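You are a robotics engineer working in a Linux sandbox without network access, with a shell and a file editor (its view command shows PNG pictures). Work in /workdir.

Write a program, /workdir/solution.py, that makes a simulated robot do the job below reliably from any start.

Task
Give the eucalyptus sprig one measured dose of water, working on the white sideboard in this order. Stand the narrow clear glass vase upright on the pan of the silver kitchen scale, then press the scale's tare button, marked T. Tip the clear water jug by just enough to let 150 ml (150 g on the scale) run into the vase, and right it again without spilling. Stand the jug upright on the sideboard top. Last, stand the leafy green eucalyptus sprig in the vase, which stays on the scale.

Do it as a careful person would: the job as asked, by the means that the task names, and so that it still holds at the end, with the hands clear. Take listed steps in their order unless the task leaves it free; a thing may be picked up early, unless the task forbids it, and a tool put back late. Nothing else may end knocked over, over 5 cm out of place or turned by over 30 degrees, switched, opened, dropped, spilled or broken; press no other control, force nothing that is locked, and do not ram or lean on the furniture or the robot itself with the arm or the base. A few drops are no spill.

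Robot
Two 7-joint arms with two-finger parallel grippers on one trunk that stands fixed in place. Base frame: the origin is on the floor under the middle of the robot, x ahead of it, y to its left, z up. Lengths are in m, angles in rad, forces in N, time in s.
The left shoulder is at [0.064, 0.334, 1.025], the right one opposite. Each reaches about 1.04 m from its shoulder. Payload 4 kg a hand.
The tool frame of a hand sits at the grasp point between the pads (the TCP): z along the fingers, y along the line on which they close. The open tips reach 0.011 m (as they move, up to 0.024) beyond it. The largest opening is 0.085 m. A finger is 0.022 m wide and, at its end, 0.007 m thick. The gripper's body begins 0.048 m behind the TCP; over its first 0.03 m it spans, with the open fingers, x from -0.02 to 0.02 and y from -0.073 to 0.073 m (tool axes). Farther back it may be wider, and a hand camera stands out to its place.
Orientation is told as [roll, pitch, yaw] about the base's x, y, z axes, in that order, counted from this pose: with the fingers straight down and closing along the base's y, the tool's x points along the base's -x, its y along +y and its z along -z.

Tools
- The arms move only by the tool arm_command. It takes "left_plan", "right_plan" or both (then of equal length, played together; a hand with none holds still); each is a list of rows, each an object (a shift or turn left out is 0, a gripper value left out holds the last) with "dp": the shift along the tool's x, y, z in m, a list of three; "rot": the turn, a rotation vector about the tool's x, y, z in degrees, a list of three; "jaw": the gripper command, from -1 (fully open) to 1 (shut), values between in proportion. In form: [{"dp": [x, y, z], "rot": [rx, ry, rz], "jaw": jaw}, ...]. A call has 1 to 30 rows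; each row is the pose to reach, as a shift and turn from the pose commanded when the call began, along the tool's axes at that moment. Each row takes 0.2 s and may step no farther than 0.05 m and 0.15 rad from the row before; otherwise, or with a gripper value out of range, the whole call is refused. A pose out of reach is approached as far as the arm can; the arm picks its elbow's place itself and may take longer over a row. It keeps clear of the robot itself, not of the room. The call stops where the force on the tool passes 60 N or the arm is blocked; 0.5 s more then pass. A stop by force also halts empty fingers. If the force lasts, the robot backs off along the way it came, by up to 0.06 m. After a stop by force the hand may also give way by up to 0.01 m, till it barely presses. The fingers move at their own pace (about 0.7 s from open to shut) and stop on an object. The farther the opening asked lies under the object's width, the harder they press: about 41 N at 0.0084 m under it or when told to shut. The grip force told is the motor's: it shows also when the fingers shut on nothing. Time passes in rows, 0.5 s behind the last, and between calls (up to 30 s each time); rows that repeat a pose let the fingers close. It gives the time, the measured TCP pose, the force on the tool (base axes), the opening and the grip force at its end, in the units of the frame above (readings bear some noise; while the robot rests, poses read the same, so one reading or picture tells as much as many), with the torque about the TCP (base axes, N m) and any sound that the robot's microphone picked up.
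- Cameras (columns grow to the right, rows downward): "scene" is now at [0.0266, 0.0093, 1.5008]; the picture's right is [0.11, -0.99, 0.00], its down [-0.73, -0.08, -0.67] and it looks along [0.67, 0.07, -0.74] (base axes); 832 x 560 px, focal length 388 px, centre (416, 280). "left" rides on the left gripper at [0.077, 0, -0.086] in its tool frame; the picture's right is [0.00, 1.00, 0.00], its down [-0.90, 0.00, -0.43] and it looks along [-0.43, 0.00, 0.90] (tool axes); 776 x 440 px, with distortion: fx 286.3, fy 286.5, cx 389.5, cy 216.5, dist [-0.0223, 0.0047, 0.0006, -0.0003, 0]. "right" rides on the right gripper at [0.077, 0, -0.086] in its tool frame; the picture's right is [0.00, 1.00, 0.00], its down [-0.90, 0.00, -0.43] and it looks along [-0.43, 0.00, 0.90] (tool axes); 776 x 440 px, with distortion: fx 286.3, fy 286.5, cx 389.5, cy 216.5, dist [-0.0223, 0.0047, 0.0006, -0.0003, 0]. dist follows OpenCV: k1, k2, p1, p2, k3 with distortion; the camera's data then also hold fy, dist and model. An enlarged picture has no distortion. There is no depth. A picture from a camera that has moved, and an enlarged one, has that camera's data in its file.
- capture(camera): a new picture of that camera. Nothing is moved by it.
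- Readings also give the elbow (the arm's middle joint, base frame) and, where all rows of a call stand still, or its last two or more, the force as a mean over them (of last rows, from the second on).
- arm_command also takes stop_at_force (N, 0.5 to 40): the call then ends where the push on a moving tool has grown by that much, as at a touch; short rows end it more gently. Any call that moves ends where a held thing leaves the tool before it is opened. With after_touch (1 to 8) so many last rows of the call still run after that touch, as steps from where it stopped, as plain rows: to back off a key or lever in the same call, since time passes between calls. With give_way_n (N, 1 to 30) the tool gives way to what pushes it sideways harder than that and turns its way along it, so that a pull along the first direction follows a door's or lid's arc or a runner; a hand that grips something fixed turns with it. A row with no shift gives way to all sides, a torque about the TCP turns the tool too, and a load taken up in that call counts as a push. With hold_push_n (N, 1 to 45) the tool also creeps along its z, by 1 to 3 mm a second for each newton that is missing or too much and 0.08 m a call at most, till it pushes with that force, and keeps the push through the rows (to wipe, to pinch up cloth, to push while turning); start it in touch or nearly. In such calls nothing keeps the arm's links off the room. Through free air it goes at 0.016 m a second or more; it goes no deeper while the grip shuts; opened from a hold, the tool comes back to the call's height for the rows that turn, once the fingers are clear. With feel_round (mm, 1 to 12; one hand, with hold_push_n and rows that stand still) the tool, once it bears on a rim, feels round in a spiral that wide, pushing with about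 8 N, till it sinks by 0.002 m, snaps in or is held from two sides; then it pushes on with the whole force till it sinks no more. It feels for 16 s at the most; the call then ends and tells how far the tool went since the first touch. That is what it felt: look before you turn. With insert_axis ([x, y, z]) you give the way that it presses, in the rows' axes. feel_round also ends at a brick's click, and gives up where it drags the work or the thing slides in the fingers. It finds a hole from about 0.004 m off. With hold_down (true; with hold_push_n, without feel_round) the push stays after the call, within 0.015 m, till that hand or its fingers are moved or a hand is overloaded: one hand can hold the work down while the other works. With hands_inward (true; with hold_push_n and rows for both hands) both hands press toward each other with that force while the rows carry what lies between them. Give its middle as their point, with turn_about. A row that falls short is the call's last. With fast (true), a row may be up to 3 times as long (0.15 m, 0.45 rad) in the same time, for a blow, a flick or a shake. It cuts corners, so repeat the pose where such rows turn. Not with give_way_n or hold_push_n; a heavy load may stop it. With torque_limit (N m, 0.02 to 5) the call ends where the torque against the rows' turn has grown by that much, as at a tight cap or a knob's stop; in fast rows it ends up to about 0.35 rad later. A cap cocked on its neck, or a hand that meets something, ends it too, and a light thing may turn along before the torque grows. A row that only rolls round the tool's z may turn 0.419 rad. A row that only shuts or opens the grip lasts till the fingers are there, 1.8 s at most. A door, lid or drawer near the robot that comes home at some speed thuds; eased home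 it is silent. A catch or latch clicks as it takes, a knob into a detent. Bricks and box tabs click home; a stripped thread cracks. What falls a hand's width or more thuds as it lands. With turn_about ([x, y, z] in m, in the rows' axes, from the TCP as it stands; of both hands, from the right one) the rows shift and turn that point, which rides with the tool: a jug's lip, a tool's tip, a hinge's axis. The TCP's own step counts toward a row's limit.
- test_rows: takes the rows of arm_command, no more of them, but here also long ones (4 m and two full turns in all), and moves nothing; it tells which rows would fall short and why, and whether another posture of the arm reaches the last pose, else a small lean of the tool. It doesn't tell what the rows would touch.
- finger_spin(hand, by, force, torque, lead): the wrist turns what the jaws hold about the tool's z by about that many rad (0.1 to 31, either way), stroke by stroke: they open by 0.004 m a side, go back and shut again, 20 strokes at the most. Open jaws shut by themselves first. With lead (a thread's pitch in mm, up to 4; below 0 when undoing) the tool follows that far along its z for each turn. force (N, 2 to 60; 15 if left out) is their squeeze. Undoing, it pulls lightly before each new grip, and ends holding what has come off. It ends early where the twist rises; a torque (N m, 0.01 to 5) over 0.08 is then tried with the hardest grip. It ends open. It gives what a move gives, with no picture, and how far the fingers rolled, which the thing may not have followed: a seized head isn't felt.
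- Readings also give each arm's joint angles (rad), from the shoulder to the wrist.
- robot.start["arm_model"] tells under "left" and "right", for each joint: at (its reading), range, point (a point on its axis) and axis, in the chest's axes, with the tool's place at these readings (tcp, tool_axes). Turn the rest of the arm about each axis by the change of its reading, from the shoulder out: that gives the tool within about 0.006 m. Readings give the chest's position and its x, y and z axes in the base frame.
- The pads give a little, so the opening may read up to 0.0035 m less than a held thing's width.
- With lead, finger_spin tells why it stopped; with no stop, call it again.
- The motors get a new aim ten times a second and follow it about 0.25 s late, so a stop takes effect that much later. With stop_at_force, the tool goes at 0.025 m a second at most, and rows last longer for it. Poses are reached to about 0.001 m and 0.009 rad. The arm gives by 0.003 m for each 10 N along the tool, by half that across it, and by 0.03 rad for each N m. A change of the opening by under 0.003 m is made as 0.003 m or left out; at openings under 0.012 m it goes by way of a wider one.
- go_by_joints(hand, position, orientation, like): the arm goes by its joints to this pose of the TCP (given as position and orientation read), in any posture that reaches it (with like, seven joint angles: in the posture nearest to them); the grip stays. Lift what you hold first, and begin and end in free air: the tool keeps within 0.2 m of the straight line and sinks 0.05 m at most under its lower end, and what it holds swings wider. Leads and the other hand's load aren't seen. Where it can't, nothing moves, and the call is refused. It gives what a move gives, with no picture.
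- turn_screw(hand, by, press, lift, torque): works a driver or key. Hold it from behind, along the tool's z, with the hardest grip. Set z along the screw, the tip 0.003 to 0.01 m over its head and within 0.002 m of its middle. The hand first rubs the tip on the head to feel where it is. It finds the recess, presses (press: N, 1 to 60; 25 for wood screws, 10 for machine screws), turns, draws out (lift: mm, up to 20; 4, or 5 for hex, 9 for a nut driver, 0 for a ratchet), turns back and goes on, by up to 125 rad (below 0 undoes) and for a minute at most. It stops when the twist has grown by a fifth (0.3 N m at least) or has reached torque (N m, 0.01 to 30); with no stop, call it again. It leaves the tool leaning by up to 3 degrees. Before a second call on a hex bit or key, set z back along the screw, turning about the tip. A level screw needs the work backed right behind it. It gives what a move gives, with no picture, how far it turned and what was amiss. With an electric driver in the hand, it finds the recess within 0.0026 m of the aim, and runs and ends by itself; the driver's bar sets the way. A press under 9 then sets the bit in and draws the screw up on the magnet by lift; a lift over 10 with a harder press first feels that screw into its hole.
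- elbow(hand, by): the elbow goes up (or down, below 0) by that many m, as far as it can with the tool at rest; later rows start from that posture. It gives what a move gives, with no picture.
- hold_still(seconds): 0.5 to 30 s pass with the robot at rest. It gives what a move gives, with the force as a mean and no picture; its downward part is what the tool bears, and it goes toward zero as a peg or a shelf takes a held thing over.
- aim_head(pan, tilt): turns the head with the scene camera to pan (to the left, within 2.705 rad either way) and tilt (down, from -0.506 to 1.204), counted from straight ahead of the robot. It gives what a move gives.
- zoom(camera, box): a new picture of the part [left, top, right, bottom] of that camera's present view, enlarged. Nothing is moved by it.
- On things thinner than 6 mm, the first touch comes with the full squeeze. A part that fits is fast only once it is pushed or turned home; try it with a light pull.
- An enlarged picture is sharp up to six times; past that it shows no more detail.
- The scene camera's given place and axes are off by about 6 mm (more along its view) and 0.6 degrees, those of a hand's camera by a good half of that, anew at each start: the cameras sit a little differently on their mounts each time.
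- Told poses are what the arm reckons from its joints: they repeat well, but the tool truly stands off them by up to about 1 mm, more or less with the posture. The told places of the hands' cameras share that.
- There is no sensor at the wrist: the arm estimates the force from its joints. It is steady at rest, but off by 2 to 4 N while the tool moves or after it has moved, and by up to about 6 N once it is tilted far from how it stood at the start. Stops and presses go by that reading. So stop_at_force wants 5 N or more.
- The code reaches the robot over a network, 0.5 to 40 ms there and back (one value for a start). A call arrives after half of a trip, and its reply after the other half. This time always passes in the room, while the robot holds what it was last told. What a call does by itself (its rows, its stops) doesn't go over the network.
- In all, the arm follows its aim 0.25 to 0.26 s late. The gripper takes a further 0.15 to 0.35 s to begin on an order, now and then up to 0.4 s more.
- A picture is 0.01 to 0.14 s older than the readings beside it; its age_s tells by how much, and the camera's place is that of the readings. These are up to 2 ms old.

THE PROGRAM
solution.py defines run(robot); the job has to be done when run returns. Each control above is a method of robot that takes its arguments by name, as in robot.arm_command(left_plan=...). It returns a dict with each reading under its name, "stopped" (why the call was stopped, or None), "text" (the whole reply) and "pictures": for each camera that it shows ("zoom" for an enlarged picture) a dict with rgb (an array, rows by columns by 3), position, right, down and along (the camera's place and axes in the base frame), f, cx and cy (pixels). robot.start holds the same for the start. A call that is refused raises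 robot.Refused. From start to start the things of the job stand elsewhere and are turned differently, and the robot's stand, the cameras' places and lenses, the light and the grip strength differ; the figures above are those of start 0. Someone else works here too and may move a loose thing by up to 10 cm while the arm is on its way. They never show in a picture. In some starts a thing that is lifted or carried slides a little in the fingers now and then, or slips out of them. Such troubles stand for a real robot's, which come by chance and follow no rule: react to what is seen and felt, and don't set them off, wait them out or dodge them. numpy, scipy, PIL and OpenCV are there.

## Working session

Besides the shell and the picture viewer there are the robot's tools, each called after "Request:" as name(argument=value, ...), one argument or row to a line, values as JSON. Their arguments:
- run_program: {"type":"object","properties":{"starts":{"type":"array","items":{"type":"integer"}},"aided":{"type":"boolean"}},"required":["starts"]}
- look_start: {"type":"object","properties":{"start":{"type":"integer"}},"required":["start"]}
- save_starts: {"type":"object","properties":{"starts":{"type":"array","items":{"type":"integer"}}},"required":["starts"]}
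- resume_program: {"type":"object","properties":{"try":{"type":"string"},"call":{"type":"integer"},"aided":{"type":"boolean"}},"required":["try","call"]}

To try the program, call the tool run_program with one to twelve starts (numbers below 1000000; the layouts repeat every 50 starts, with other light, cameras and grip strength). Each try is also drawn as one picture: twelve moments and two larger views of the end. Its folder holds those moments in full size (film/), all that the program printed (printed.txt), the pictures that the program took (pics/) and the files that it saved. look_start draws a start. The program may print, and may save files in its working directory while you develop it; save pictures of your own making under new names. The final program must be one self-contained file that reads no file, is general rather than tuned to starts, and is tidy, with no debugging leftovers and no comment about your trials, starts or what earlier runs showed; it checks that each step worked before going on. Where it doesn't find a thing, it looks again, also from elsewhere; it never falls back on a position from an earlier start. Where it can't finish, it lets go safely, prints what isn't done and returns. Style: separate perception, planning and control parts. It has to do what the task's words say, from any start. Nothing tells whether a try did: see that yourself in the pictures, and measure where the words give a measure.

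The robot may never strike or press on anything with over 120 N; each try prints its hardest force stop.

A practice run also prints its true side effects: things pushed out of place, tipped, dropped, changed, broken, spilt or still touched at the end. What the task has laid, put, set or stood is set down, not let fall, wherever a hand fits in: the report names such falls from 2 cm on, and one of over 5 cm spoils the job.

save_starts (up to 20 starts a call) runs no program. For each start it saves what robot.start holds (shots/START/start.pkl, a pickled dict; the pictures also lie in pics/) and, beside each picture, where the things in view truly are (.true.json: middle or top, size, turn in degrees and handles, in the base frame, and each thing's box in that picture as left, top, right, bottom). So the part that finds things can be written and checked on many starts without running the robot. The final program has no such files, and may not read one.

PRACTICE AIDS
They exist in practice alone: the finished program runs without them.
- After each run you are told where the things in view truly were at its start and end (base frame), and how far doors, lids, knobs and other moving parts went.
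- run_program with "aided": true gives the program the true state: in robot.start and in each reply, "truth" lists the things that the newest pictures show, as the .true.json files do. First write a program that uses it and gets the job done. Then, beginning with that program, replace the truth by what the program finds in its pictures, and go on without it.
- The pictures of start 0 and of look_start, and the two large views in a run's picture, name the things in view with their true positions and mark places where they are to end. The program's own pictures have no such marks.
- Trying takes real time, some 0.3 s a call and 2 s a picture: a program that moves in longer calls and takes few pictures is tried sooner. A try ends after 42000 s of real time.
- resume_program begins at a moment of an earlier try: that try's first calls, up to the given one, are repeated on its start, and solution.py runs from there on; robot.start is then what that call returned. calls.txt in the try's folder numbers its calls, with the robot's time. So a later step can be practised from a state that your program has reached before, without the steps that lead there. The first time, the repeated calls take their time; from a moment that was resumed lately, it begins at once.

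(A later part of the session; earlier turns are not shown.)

```bash
cd /workdir && cat src/3_plans.py src/4_hand.py
```

```text
# ======================================================================================
# Planning: the steps
# ======================================================================================

HANDLE_OPENING = 0.043          # lets one finger pass between the handle and the jug
RIM_OPENING = 0.034
SPRIG_OPENING = 0.064
SPRIG_PINCHES = (0.0385, 0.034, 0.03)   # the fingers close on the leaves no more than it takes
VASE_GRIP = tool_pose(VASE_HOLD * Z, 0, 25)
HANDY_YAW = 95.0                # of the jug: its handle points to the robot's left
SAG = 16.0                      # by which the upright jug hangs forward in the fingers
POURING_TILT = 55.0             # from here on the lip is over the vase
LAST_TILT = 92.0
# The lip's way: the jug's tilt, and how far the lip is before and over the vase's mouth.
LIP_WAY = np.array([[0, 0.085, 0.09], [25, 0.065, 0.07], [42, 0.045, 0.045],
                    [POURING_TILT, 0.016, 0.026], [68, 0.012, 0.02]])
FLOW_RANGE = (1.5, 8.0)         # g/s
STEP_TIME = 0.85                # s from one reading of the display to the next
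LIFTING_X = 0.8                 # farther out than this the filled jug is heavy for the arm
BULK = {                        # balls (x, y, z, radius) that stand for a carried thing
    VASE: lattice([0], [0], (0.05, 0.09, 0.13), [0.045]),
    JUG: lattice([0], [0], (0.06, 0.11, 0.16), [0.062]),
    SPRIG: lattice(np.arange(-0.21, 0.05, 0.04), [0.005], [0], [0.025])}


@dataclass
class World:
    """What has been seen: the wall, the things of the job and the other things."""
    wall: float
    poses: dict
    clutter: KDTree = None

    def __getitem__(self, shape):
        return self.poses[shape]

    def space(self, balls, without=None):
        posts = {VASE: [(0, VASE_RIM + 0.002, VASE_HEIGHT)],
                 JUG: [(0, JUG_BELLY + 0.002, JUG_HEIGHT), (HANDLE[0] - 0.01, 0.02, 0.19)]}
        if SPRIG in self.poses and self[SPRIG][2, 3] > TOP + VASE_HEIGHT:
            posts[SPRIG] = [(0, 0.06, 0.06)]
        return Space(self.wall, [
            (*place(self[shape], out * X)[:2], radius, self[shape][2, 3] + height)
            for shape in posts if shape is not without and shape in self.poses
            for out, radius, height in posts[shape]], balls, self.clutter)

    def gap_to_scale(self, spots):
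        beyond = np.abs(place(inverse(self[SCALE]), spots) - SCALE_MIDDLE) - SCALE_SIZE / 2
        return length(np.maximum(beyond[:, :2], 0))

    def room_on_top(self, spots):
        """Gap from each spot on the top to its edges and to all on it but the jug."""
        sprig = place(self[SPRIG], np.vstack([LEAVES, strokes_along(STEM, 3)]))
        return np.min([self.gap_to_scale(spots), KDTree(sprig).query(spots)[0],
                       self.clutter.query(spots + 0.025 * Z)[0], self.wall - spots[:, 0],
                       spots[:, 0] - (self.wall - DEPTH)], axis=0)

    def pan_spot(self):
        """Where the vase is to stand: from mid-pan a little toward the arm that pours."""
        return origin_of(self[SCALE]) + (-0.013, 0.008, 0)

    def vase_on_pan(self):
        return length(origin_of(self[VASE]) - origin_of(self[SCALE])) < 0.04

    def mouth(self):
        return place(self[VASE], VASE_HEIGHT * Z)


def reach_poses(grip, short, back, up):
    """The way to a grip: from where the camera sees the thing, by a stop just short of it."""
    return {"hover": moved(backed(grip, back), up * Z), "before": backed(grip, short), "grip": grip}


def vase_plans(world):
    for first, last in lattice(range(-50, 21, 10), (-20, 0)):
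        grip = make_pose(origin_of(world[VASE]), first * Z) @ VASE_GRIP
        down = make_pose(world.pan_spot(), last * Z) @ VASE_GRIP
        yield Plan({**reach_poses(grip, 0.065, 0.11, 0.06), "down": down,
                    "clear": backed(down, 0.08)}, (abs(first + 15) + abs(first - last)) / 30)


def tare_plans(world):
    for heading, pitch in lattice(range(-30, 31, 15), (50, 60)):
        tips = tool_pose(place(world[SCALE], BUTTON), heading, pitch)
        press = tips @ make_pose((0.009, 0, -0.024))    # the lower edge of the shut tips presses
        yield Plan({"hover": backed(press, 0.1), "before": backed(press, 0.07),
                    "over": moved(press, 0.012 * Z), "press": press},
                   abs(heading + 10) / 30 + (60 - pitch) / 30)


def watch_plans(world):
    """Poses of the right hand that show the display between its fingers, and both rims."""
    for bearing, distance in lattice((35, 45, 55, 65), (0.19, 0.23)):
        point = world.mouth() - distance * toward(bearing) + 0.11 * Z
        heading = heading_of(place(world[SCALE], DISPLAY) - point)
        yield Plan({"watch": tool_pose(point, heading - 5, 22)},
                   abs(bearing - 45) / 15 + 10 * (0.23 - distance))


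def holding(jug, sag):
    """The tool pose that holds the jug in this pose when it sags by so much."""
    return jug @ turn_about(HANDLE, sag * Y) @ POURING_GRIP


def pouring(world, yaw, tilt):
    """The jug's pose at this tilt on the lip's way."""
    before, over = (np.interp(tilt, LIP_WAY[:, 0], column) for column in LIP_WAY.T[1:])
    lip = world.mouth() + before * toward(yaw) + over * Z
    return make_pose(lip, yaw * Z) @ make_pose(turn=-tilt * Y) @ make_pose(-LIP)


def tipping_of(jug):
    """The jug's tilt toward its spout."""
    return np.degrees(np.arctan2(jug[2, 0], jug[2, 2]))


def handle_poses(grip):
    """The way to a level grip of the handle, beginning where the camera looks down on the rim."""
    poses = reach_poses(grip, 0.045, 0.09, 0.125)
    return {**poses, "hover": poses["hover"] @ make_pose(turn=-15 * Y)}


def pour_plans(world, jug):
    if abs(wrapped(yaw_of(jug) - HANDY_YAW)) > 42:
        return
    for yaw in (85, 95, 105, 115):
        yield Plan({**handle_poses(jug @ POURING_GRIP),
                    "lifted": holding(moved(jug, 0.045 * Z), SAG),
                    "upright": holding(pouring(world, yaw, 0), SAG),
                    "tipped": holding(pouring(world, yaw, 68), SAG / 3),
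                    "emptied": holding(pouring(world, yaw, LAST_TILT), 0)},
                   abs(yaw - HANDY_YAW) / 30, ("lifted", "upright", "tipped"))


def tilt_step(missing, flow, begun):
    """How much farther to tip the jug, for an even flow that dies down as the dose gets full."""
    if not begun:
        return np.clip(missing / 30, 0.4, 1.5)
    wanted = np.clip(missing / 7, *FLOW_RANGE)
    return (STEP_TIME * wanted + wanted - flow) / GRAMS_PER_DEGREE


def turn_plans(world, wanted):
    """Strokes that turn the standing jug toward a yaw, pinching its rim from the side."""
    jug, space = world[JUG], world.space((), without=JUG)
    missing = wrapped(wanted - yaw_of(jug))
    for turn in (missing, *range(-100, 101, 20)):
        left_over = abs(wrapped(missing - turn))
        shares = np.linspace(0, 1, 9)[:, None]
        handle = place(jug @ make_pose(turn=shares * turn * Z), [HANDLE])
        room = space.clearance(handle, 0.018).min()
        if abs(turn) > 110 or left_over > abs(missing) - 5 or room < 0:
            continue
        for heading, side, pitch in lattice(range(-65, 66, 5), (-90, 90), (30, 40)):
            if not 45 < abs(wrapped(heading + side - yaw_of(jug))) < 135:
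                continue                                # the handle or the spout is in the way
            if abs(heading + turn) > 70:
                continue
            rim = place(jug, JUG_HEIGHT * Z) + (JUG_RIM - 0.002) * toward(heading + side)
            grip = tool_pose(rim - 0.003 * (Z + toward(heading)), heading, pitch)
            half, full = (turn_about(origin_of(jug), share * turn * Z) @ grip for share in (0.5, 1))
            yield Plan({**reach_poses(grip, 0.05, 0.09, 0.01), "half": half, "turned": full,
                        "clear": backed(full, 0.06)},
                       left_over / 8 + abs(heading + turn / 2 + 10) / 40 + (40 - pitch) / 20)


def slide_plans(world):
    """Pulls at the handle that bring the standing jug to where the arm can lift it."""
    jug = world[JUG]
    for shift in lattice(np.arange(-0.2, -0.03, 0.02), np.arange(-0.04, 0.05, 0.02), [0]):
        passed = origin_of(jug) + np.linspace(0.3, 1, 5)[:, None] * shift
        room = world.room_on_top(passed).min() - JUG_FOOT
        for side in (180, -90, 90) if room > 0 else ():
            grip = jug @ tool_pose(HANDLE, side, 0)
            slid = moved(grip, shift)
            yield Plan({**handle_poses(grip), "slid": slid, "clear": backed(slid, 0.06)},
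                       40 * abs(passed[-1, 0] - LIFTING_X + 0.01) + 10 * abs(shift[1])
                       + 100 * max(0.025 - room, 0))


def sprig_grip(sprig, lean):
    """Fingers down across the leaves, leaning by so much, their ends just over the top."""
    pair = 0 if tilt_of(sprig) < 90 else -1     # face down, the next pair of leaves stands higher
    leaves = place(sprig, pair * LEAF_SPACING * X) * (X + Y) + (TOP + LEAF_HEIGHT) * Z
    cosine, sine, _ = toward(abs(lean))
    overlap = (LEAF_HEIGHT - 0.0018 - 0.011 * sine) / cosine
    return backed(tool_pose(leaves, heading_of(sprig[:3, 0]), 90 - lean), 0.022 - overlap)


def jug_rest_plans(world, upright):
    """Ways to stand the held jug where it leaves the hand room at the sprig."""
    balls = hand_balls(SPRIG_OPENING)
    picking = place(backed(sprig_grip(world[SPRIG], 0), 0.05), balls[:, :3])
    spots = origin_of(world[JUG]) + lattice(*[np.arange(-0.09, 0.1, 0.03)] * 2, [0])
    for spot, room in zip(spots, world.room_on_top(spots) - JUG_FOOT):
        for yaw in (60, 78, 95, 112) if room > 0.008 else ():
            jug = make_pose(spot, yaw * Z)
            free = World(world.wall, {JUG: jug}).space(()).clearance(picking, balls[:, 3])
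            down = holding(jug, SAG)
            cost = (150 * max(0.03 - room, 0) + 100 * max(0.05 - free, 0) + abs(yaw - 90) / 60
                    + 5 * length(spot - origin_of(world[JUG])) + 30 * max(spot[0] - LIFTING_X, 0))
            yield Plan({"upright": upright, "over": moved(down, 0.045 * Z), "down": down,
                        "clear": backed(down, 0.07)}, cost, ("over", "down"))


def hanging(stem_end, heading, sprig):
    """The pose of the sprig, lying on the same face, held upright by a level hand."""
    held = inverse(sprig_grip(sprig, 0)) @ sprig
    pose = tool_pose((0, 0, 0), heading, 0) @ held @ make_pose(turn=-heading_of(-STEM[0]) * Z)
    return moved(pose, stem_end - place(pose, STEM[0]))


def sprig_plans(world):
    for lean in (0, -10, 10, -18, 18, -26, 26, -35, 35):
        grip = sprig_grip(world[SPRIG], lean)
        for up in (0.13, 0.09):
            yield Plan({**reach_poses(grip, 0.05, up, 0), "lifted": backed(grip, up)},
                       abs(lean) / 12 + 20 * (0.13 - up))


def insert_plans(world, grip):
    """Ways to lower the sprig, held with this pose in the tool frame, into the vase."""
    floor = place(world[VASE], (VASE_FLOOR + 0.005) * Z)
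    for heading in range(-60, 21, 10):
        over, down = (hanging(end, heading, world[SPRIG]) @ inverse(grip)
                      for end in (world.mouth() + 0.035 * Z, floor))
        yield Plan({"over": over, "down": down, "clear": moved(down, -0.1 * toward(heading))},
                   abs(heading + 20) / 30)


# ======================================================================================
# Control
# ======================================================================================

class Hand:
    """Moves one arm and its gripper. Both hands share the dict of the newest readings."""

    def __init__(self, robot, side, readings):
        self.robot, self.side, self.readings = robot, side, readings
        self.arm = Arm(robot.start, side)
        self.camera = Camera(robot, side, robot.start["pictures"][side], self)
        self.load = None        # the shape that it holds
        self.grip = None        # that shape's pose in the tool frame
        self.errand = None      # the plan and the opening with which it last went up to a thing

    def reading(self, name):
        return np.array(self.readings[f"{self.side}_{name}"])

    @property
    def pose(self):
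        turn = Rotation.from_euler("xyz", self.reading("orientation")).as_rotvec(degrees=True)
        return make_pose(self.reading("position"), turn) @ make_pose(turn=180 * Y)

    @property
    def posture(self):
        return self.reading("joint angles")

    @property
    def opening(self):
        return float(self.reading("gripper_width"))

    def play(self, steps, opening=None, **options):
        """Send rows, given as poses in the present tool frame; tell why they stopped."""
        jaw = {} if opening is None else {"jaw": float(np.clip(1 - 2 * opening / WIDE, -1, 1))}
        rows = [{"dp": origin_of(step).tolist(), "rot": turn_of(step).tolist(), **jaw}
                for step in steps]
        self.readings.update(self.robot.arm_command(**{f"{self.side}_plan": rows}, **options))
        return self.readings["stopped"]

    def glide(self, poses, speed=0.15, turn_speed=28.0, **options):
        """Pass the poses with a soft start and end; tell why the motion stopped, if it did."""
        poses = [self.pose, *poses]
        times = [max(apart / speed, turned / turn_speed, 1e-3)
                 for apart, turned in map(gap, poses, poses[1:])]
        count = int(np.ceil(sum(times) / 0.2)) + 2
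        pace = np.minimum(np.minimum(np.arange(count) + 1, count - np.arange(count)), 3)
        marks = np.interp(np.cumsum(pace) / pace.sum() * sum(times),
                          np.cumsum([0] + times), np.arange(len(poses)))
        legs = np.minimum(marks.astype(int), len(times) - 1)
        way = np.array([blend(poses[leg], poses[leg + 1], [mark - leg])[0]
                        for leg, mark in zip(legs, marks)])
        for part in np.array_split(way, -(-count // 30)):
            stopped = self.play(inverse(self.pose) @ part, **options)
            if stopped:
                return stopped
            if not near(self.pose, part[-1], 0.012, 2.5):
                return "it fell short"
        return None

    def move(self, *poses, **options):
        """Pass the poses through free air."""
        stopped = self.glide(poses, **options)
        if stopped:
            raise Trouble(f"the {self.side} hand did not get through: {stopped}")

    def feel(self, *poses, force=8.0, speed=0.025):
        """Go slowly and stop at a touch; tell whether there was one."""
        return bool(self.glide(poses, speed=speed, stop_at_force=force))

    def lower(self, depth):
        """Go down till the load stands. A touch counts once a second try gets no farther."""
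        goal = moved(self.pose, -depth * Z)
        touches = []
        while len(touches) < 2 or not near(*touches[-2:], 0.004, 2):
            if len(touches) > 5 or not self.feel(goal, force=5.5, speed=0.012):
                raise Trouble(f"the {self.load.name} found no footing")
            touches.append(self.pose)

    def holds(self, force=2):
        """Whether the fingers press on something, by more than this force."""
        return self.reading("gripper_force") > force and self.opening > 0.002

    def set_opening(self, opening):
        """Drive the fingers toward an opening; tell the one that they reach."""
        if self.play([np.eye(4)], opening):
            self.play([np.eye(4)], opening)
        return self.opening

    def load_balls(self):
        """Balls in the tool frame that cover the load."""
        balls = BULK[self.load]
        return np.column_stack([place(self.grip, balls[:, :3]), balls[:, 3]])

    def balls(self):
        """Balls in the base frame that cover the hand and the forearm."""
        balls = hand_balls(self.opening)
        joints = self.arm.forward(self.posture[None])[1][0]
        return np.vstack([np.column_stack([place(self.pose, balls[:, :3]), balls[:, 3]]),
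                          np.column_stack([np.linspace(joints[3], joints[5], 4), [0.06] * 4])])

    def swing(self, posture, space, carried=()):
        """Go by the joints to a posture, keeping the hand and the carried balls clear."""
        if np.abs(posture - self.posture).max() > 0.05:
            balls = np.vstack([hand_balls(self.opening), *carried])
            for stage in self.arm.route(self.posture, posture, space, balls):
                self._swing_to(stage, splits=3)
            self.wait(0.5)

    def _swing_to(self, posture, splits):
        tool = self.arm.forward(posture[None])[0][0] @ make_pose(turn=180 * Y)
        with warnings.catch_warnings():
            warnings.simplefilter("ignore")     # level fingers: roll and yaw share an axis
            angles = Rotation.from_matrix(tool[:3, :3]).as_euler("xyz")
        try:
            self.readings.update(self.robot.go_by_joints(
                hand=self.side, position=origin_of(tool).tolist(),
                orientation=angles.tolist(), like=posture.tolist()))
        except self.robot.Refused:
            if not splits:
                raise
            self._swing_to((self.posture + posture) / 2, splits - 1)
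            self._swing_to(posture, splits - 1)
        if self.readings["stopped"]:
            raise Trouble(f"the {self.side} arm was stopped: {self.readings['stopped']}")

    def wait(self, seconds):
        self.readings.update(self.robot.hold_still(seconds=seconds))
```

```bash
cd /workdir && cat src/5_job.py
```

```text
# ======================================================================================
# The job
# ======================================================================================

LIFT = 0.04                     # takes a thing's foot over the scale
STOP_TIME = 0.8                 # s for which the water runs on after the last reading
STREAM_PUSH = 1                 # g that the falling water adds to a reading
GUSH = 20                       # g/s at which the jug is drawn back at once
CLOSE_ENOUGH = 3                # g
TOO_MUCH = 10                   # g


class Job:
    def __init__(self, robot):
        self.robot, self.readings = robot, dict(robot.start)
        self.left, self.right = (Hand(robot, side, self.readings) for side in ("left", "right"))
        self.sight = Sight(robot, self.left, self.right)
        self.world = self.sight.world
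        self.pour_yaw = None    # of the jug, while it is lifted for pouring
        self.water = 0          # g in the vase, as last read

    # ---- Moves that the steps share

    def space(self, hand, without=None):
        other = self.right if hand is self.left else self.left
        return self.world.space(other.balls(), without or hand.load)

    def best(self, hand, plans, opening, touched=None):
        return hand.arm.choose(plans, hand.posture, self.space(hand, touched), hand_balls(opening))

    def choose(self, hand, plans, opening, touched=None):
        plan = self.best(hand, plans, opening, touched)
        if plan is None:
            raise Trouble(f"the {hand.side} arm cannot get at its work")
        return plan

    def park(self, hand):
        hand.swing(REST, self.space(hand))
        hand.set_opening(WIDE)

    def let_go(self, hand):
        """Set down what the hand holds, open it and draw it back."""
        hand.wait(1.0)
        load, (plan, _) = hand.holds() and hand.load, hand.errand
        if load is VASE:
            self.set_vase_down(plan["grip"] @ inverse(VASE_GRIP))
        elif load is JUG and self.pour_yaw is not None:
            self.stand_jug()
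        else:
            if load is SPRIG:
                self.lay_sprig_back(plan)
            self.release(hand, backed(hand.pose, 0.07))

    def clear_hands(self):
        for hand in (self.left, self.right):
            if hand.errand:
                self.let_go(hand)
        for hand in (self.left, self.right):
            self.park(hand)

    def look_round(self):
        """Find everything anew; failing that, once more with the hands' cameras elsewhere."""
        self.clear_hands()
        try:
            self.sight.survey()
        except Trouble:
            views = self.sight.wide_views(self.left.camera, self.right.camera)
            for hand in (self.left, self.right):
                hand.swing(LOOKOUT, self.space(hand))
            self.sight.survey(views)

    def approach(self, hand, shape, plans, opening):
        """Bring the fingers up to a thing, following it if it is moved; tell the plan."""
        hand.set_opening(opening)
        hand_hides_it = False
        for _ in range(5):
            plan, assumed = self.choose(hand, plans(), opening, shape), self.world[shape]
            hand.swing(plan.posture, self.space(hand))
            self.sight.locate(shape, hand.camera)
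            if near(assumed, self.world[shape], 0.015, 5):
                plan = plan.following(self.world[shape] @ inverse(assumed))
                hand.errand = plan, opening
                hand.move(plan["before"], speed=0.1)
                if hand_hides_it or self.sight.unmoved(shape, hand.camera):
                    return plan
                hand.move(plan["hover"], speed=0.1)
                hand_hides_it = self.sight.unmoved(shape, hand.camera)
        raise Trouble(f"the {shape.name} does not stay in one place")

    def take(self, hand, shape, plans, opening, widths, closings=(0,)):
        """Grip a thing, and check that the fingers stop between the two widths."""
        plan = self.approach(hand, shape, plans, opening)
        if hand.feel(plan["grip"], force=10) and not near(hand.pose, plan["grip"], 0.004, 2):
            raise Trouble(f"the fingers met something on their way round the {shape.name}")
        for closed in closings:
            if not hand.holds(force=10):
                hand.set_opening(closed)
        if not (hand.holds() and widths[0] < hand.opening < widths[1]):
            raise Trouble(f"the fingers missed the {shape.name}")
        hand.load, hand.grip = shape, inverse(hand.pose) @ self.world[shape]
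        return plan

    def release(self, hand, *away):
        """Open the fingers as wide as they came, and leave by these poses."""
        if hand.load:
            self.world.poses[hand.load] = hand.pose @ hand.grip
        hand.set_opening(hand.errand[1])
        hand.load = hand.errand = self.pour_yaw = None
        hand.move(*away, speed=0.08)

    def carry(self, hand, pose):
        """Take the hand's load to a pose, round whatever stands in the way."""
        balls = np.vstack([hand_balls(hand.opening), hand.load_balls()])
        hand.move(*self.space(hand).way(hand.pose, pose @ inverse(hand.grip), balls),
                  speed=0.08, turn_speed=15)

    def watch(self):
        """Hold the right hand's camera where it sees the display and the vase's mouth."""
        self.right.set_opening(WIDE)
        plan = self.choose(self.right, watch_plans(self.world), WIDE)
        self.right.swing(plan.posture, self.space(self.right))
        self.check_vase()

    def check_vase(self):
        self.sight.locate(SCALE, self.right.camera)
        self.sight.locate(VASE, self.right.camera)
        if not self.world.vase_on_pan():
            raise Trouble("the vase does not stand on the pan")

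    def steady_weight(self):
        """The display's reading once it has settled."""
        last = None
        for _ in range(8):
            self.right.wait(0.8)
            grams = self.sight.weight()
            if None not in (grams, last) and abs(grams - last) <= 1:
                return (grams + last) / 2
            last = grams
        raise Trouble("the display cannot be read")

    # ---- The vase and the tare

    def stand_vase(self):
        hand = self.right
        if self.world.vase_on_pan():
            return
        plan = self.take(hand, VASE, lambda: vase_plans(self.world), WIDE, (0.06, 0.08))
        hand.grip = inverse(VASE_GRIP)
        vase = plan["down"] @ hand.grip
        hand.move(moved(hand.pose, LIFT * Z), speed=0.06)
        self.sight.refresh(SCALE)
        self.set_vase_down(moved(vase, self.world.pan_spot() - origin_of(vase)))
        self.check_vase()

    def set_vase_down(self, vase):
        """Carry the vase to this pose, and let go once it stands there upright."""
        hand = self.right
        self.sight.check_grip(hand)
        self.carry(hand, moved(vase, (TOP + LIFT - vase[2, 3]) * Z))
        self.sight.check_grip(hand)
        for _ in range(4):
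            hand.move(moved(vase, 0.015 * Z) @ inverse(hand.grip), speed=0.05, turn_speed=15)
            hand.lower(LIFT)
            self.sight.check_grip(hand)
            if tilt_of(hand.pose @ hand.grip) < 4:
                break
        self.release(hand, backed(hand.pose, 0.07), moved(backed(hand.pose, 0.13), 0.05 * Z))

    def tare(self):
        hand = self.right
        for force in (7, 12, 22, 40):
            plan = self.approach(hand, SCALE, lambda: tare_plans(self.world), 0)
            hand.move(plan["over"], speed=0.1)
            hand.feel(moved(plan["press"], -(0.006 + 0.0004 * force) * Z), force=force, speed=0.01)
            hand.move(plan["over"], plan["hover"], speed=0.1)
            hand.errand = None
            if abs(self.steady_weight()) <= 1.5:
                return
        raise Trouble("the display does not go to zero")

    # ---- The jug

    def ready_jug(self):
        """Turn the jug, and slide it nearer if need be, till the arm can lift it and pour."""
        hand, world = self.left, self.world

        def pour_cost(jug):
            plan = self.best(hand, pour_plans(world, jug), HANDLE_OPENING, JUG)
            return plan.cost if plan else np.inf

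        for _ in range(7):
            self.sight.locate(JUG, hand.camera)
            spot = np.minimum(origin_of(world[JUG]), (LIFTING_X, np.inf, np.inf))
            costs = {yaw: pour_cost(make_pose(spot, yaw * Z))
                     + abs(wrapped(yaw - yaw_of(world[JUG]))) / 60 for yaw in (70, 85, 100, 115)}
            wanted = min(costs, key=costs.get)
            if pour_cost(world[JUG]) < costs[wanted] + 1.5:
                return
            if (world[JUG][0, 3] > LIFTING_X + 0.035
                    and self.best(hand, slide_plans(world), HANDLE_OPENING, JUG)):
                self.slide_jug()
            else:
                self.turn_jug(wanted)
        raise Trouble("the jug does not get to where it can be lifted")

    def turn_jug(self, yaw):
        hand = self.left
        plan = self.take(hand, JUG, lambda: turn_plans(self.world, yaw), RIM_OPENING,
                         (0.002, 0.016))
        hand.move(*moved(np.array([plan["grip"], plan["half"], plan["turned"]]), 0.002 * Z),
                  speed=0.05, turn_speed=20)
        self.release(hand, backed(hand.pose, 0.09))

    def slide_jug(self):
        hand = self.left
        plan = self.take(hand, JUG, lambda: slide_plans(self.world), HANDLE_OPENING, (0.011, 0.026))
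        hand.move(*moved(np.array([plan["grip"], plan["slid"]]), 0.002 * Z), speed=0.05)
        poses = handle_poses(hand.pose)
        self.release(hand, poses["before"], poses["hover"])

    def lift_jug(self):
        hand, world = self.left, self.world
        plan = self.take(hand, JUG, lambda: pour_plans(world, world[JUG]), HANDLE_OPENING,
                         (0.011, 0.021))
        self.pour_yaw = yaw_of(plan["upright"] @ inverse(holding(np.eye(4), SAG)))
        hand.move(holding(moved(world[JUG], 0.012 * Z), 0.6 * SAG), plan["lifted"],
                  speed=0.03, turn_speed=10)
        hand.grip = inverse(holding(np.eye(4), SAG))
        self.sight.held(hand)
        hand.move(moved(world[JUG], 0.055 * Z) @ inverse(hand.grip), speed=0.05, turn_speed=10)

    def tip_to(self, tilt):
        """Bring the jug to this tilt, with its lip where it belongs."""
        hand = self.left
        hand.move(pouring(self.world, self.pour_yaw, tilt) @ inverse(hand.grip),
                  speed=0.06, turn_speed=12)

    def tip_by(self, angle, shift=(0, 0, 0)):
        """Turn the jug about its lip at once."""
        hand = self.left
        jug = hand.pose @ hand.grip
        goal = moved(jug @ turn_about(LIP, -angle * Y), shift) @ inverse(hand.grip)
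        rows = int(abs(angle) / 3.5) + 1
        if hand.play(inverse(hand.pose) @ blend(hand.pose, goal, np.arange(1, rows + 1) / rows)):
            raise Trouble("the hand was stopped while pouring")

    def let_water_run(self):
        """Tip the jug by what the display shows, till the dose is all but full."""
        hand, times, weights = self.left, [], []
        for _ in range(120):
            weights.append(self.sight.weight())
            times.append(self.readings["time"])
            if weights[-1] is None:
                return
            flow = (weights[-1] - weights[-3:][0]) / max(times[-1] - times[-3:][0], STEP_TIME)
            missing = DOSE - weights[-1]
            if missing + STREAM_PUSH <= flow * STOP_TIME or not -4 < flow < GUSH:
                return
            step = tilt_step(missing, flow, begun=weights[-1] > weights[0] + 1)
            expected, jug = tipping_of(hand.pose @ hand.grip), self.sight.held(hand)
            tilt = tipping_of(jug)
            if tilt > LAST_TILT + 5:
                raise Trouble("the jug is empty")
            if tilt > expected + 1.5:       # it has slid in the fingers
                step -= tilt - expected
            astray = place(pouring(self.world, self.pour_yaw, tilt), LIP) - place(jug, LIP)
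            self.tip_by(step, np.clip(astray, -0.01, 0.01) * (length(astray) > 0.004))

    def pour(self):
        self.park(self.right)
        self.ready_jug()
        self.watch()
        self.water = self.steady_weight()
        if self.water >= DOSE - CLOSE_ENOUGH:
            return
        self.lift_jug()
        self.check_vase()
        self.carry(self.left, pouring(self.world, self.pour_yaw, 0))
        for tilt in (22, 38, 48, POURING_TILT):
            self.sight.held(self.left)
            self.tip_to(tilt)
        for _ in range(5):
            try:
                self.let_water_run()
            finally:
                self.tip_by(-6)
            self.water = self.steady_weight()
            if self.water >= DOSE - CLOSE_ENOUGH:
                return
        raise Trouble("the dose does not get full")

    def stand_jug(self):
        hand, world = self.left, self.world
        if hand.load is not JUG:
            return
        for tilt in (POURING_TILT - 5, 35, 18, 0):
            if tipping_of(hand.pose @ hand.grip) > tilt + 5:
                self.sight.check_grip(hand)
                self.tip_to(tilt)
        self.sight.check_grip(hand)
        self.sight.refresh(SPRIG)
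        plan = self.choose(hand, jug_rest_plans(world, hand.pose), HANDLE_OPENING)
        jug = plan["down"] @ inverse(holding(np.eye(4), SAG))
        self.carry(hand, moved(jug, 0.05 * Z))
        self.sight.check_grip(hand)
        hand.move(moved(jug, 0.015 * Z) @ inverse(hand.grip), speed=0.04, turn_speed=10)
        hand.lower(0.04)
        level = moved(jug @ POURING_GRIP, origin_of(hand.pose) - place(jug, HANDLE))
        poses = handle_poses(level)
        hand.move(blend(hand.pose, level, [0.7])[0], turn_speed=10)
        hand.grip = inverse(hand.pose) @ jug
        self.release(hand, level, poses["before"], poses["hover"])
        self.sight.locate(JUG, hand.camera)

    # ---- The sprig

    def stand_sprig(self):
        hand, world = self.left, self.world
        self.watch()
        self.water = self.steady_weight()
        plan = self.take(hand, SPRIG, lambda: sprig_plans(world), SPRIG_OPENING,
                         (0.03, 0.048), SPRIG_PINCHES)
        hand.move(plan["lifted"], speed=0.08)
        plan = self.choose(hand, insert_plans(world, hand.grip), SPRIG_OPENING)
        hand.swing(plan.posture, self.space(hand), hand.load_balls())
        over, down = plan["over"] @ hand.grip, plan["down"] @ hand.grip
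        self.thread_stem(over)
        hand.feel(down @ inverse(hand.grip), force=7)
        if hand.holds() and not near(hand.pose @ hand.grip, down, 0.02, 10):
            hand.move(over @ inverse(hand.grip), speed=0.05)
            raise Trouble("the sprig met something on its way into the vase")
        self.release(hand, moved(hand.pose, origin_of(plan["clear"]) - origin_of(plan["down"])))
        if self.steady_weight() < self.water + SPRIG_GRAMS / 2:
            raise Trouble("the scale does not bear the sprig")

    def thread_stem(self, over):
        """Bring the sprig to this pose over the vase, and its stem's end just into the mouth."""
        hand = self.left
        for _ in range(4):
            self.sight.held(hand)
            hand.move(over @ inverse(hand.grip), speed=0.05)
            self.sight.held(hand)
            hand.feel(moved(over, -0.045 * Z) @ inverse(hand.grip), force=7)
            self.sight.check_grip(hand)
            if length(place(hand.pose @ hand.grip, STEM[0]) - self.world.mouth()) < 0.03:
                return
            hand.move(moved(hand.pose, 0.05 * Z), speed=0.05)
        raise Trouble("the stem does not find the vase's mouth")

    def lay_sprig_back(self, plan):
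        hand = self.left
        if not near(hand.pose, plan["grip"], 0.15, 5):
            depth = (self.world.mouth() - place(hand.pose @ hand.grip, STEM[0]))[2]
            hand.move(moved(hand.pose, max(depth + 0.04, 0) * Z), speed=0.05)
            hand.swing(plan.posture, self.space(hand), hand.load_balls())
        hand.move(moved(plan["grip"], LIFT * Z), speed=0.08)
        hand.feel(plan["grip"])

    # ---- The whole

    def attempt(self, step, tries=5):
        """Do a step; after trouble, let go, look round and begin it anew. Tell if it worked."""
        for again in range(tries):
            try:
                if again:
                    self.look_round()
                    self.stand_vase()
                step()
                return True
            except (Trouble, self.robot.Refused) as trouble:
                print(f"Trouble: {trouble}")
        return False

    def do(self):
        """Do the steps in their order, as far as they work; tell what is left undone."""
        steps = {"find the things": self.look_round,
                 "stand the vase on the scale": self.stand_vase,
                 "press the tare button": self.tare,
                 f"pour {DOSE} g of water": self.pour,
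                 "stand the jug on the sideboard": self.stand_jug,
                 "stand the sprig in the vase": self.stand_sprig}
        undone = list(itertools.dropwhile(lambda name: self.attempt(steps[name]), steps))
        if self.water > DOSE + TOO_MUCH:
            undone.append(f"stop the water at {DOSE} g")
        if not any(self.attempt(self.clear_hands, tries=1) for _ in range(3)):
            undone.append("take the hands away")
        return undone


def run(robot):
    job = Job(robot)
    undone = job.do()
    print(f"The vase holds {job.water:.0f} g of water.")
    print(f"Not done: {'; '.join(undone)}." if undone else "The job is done.")
```

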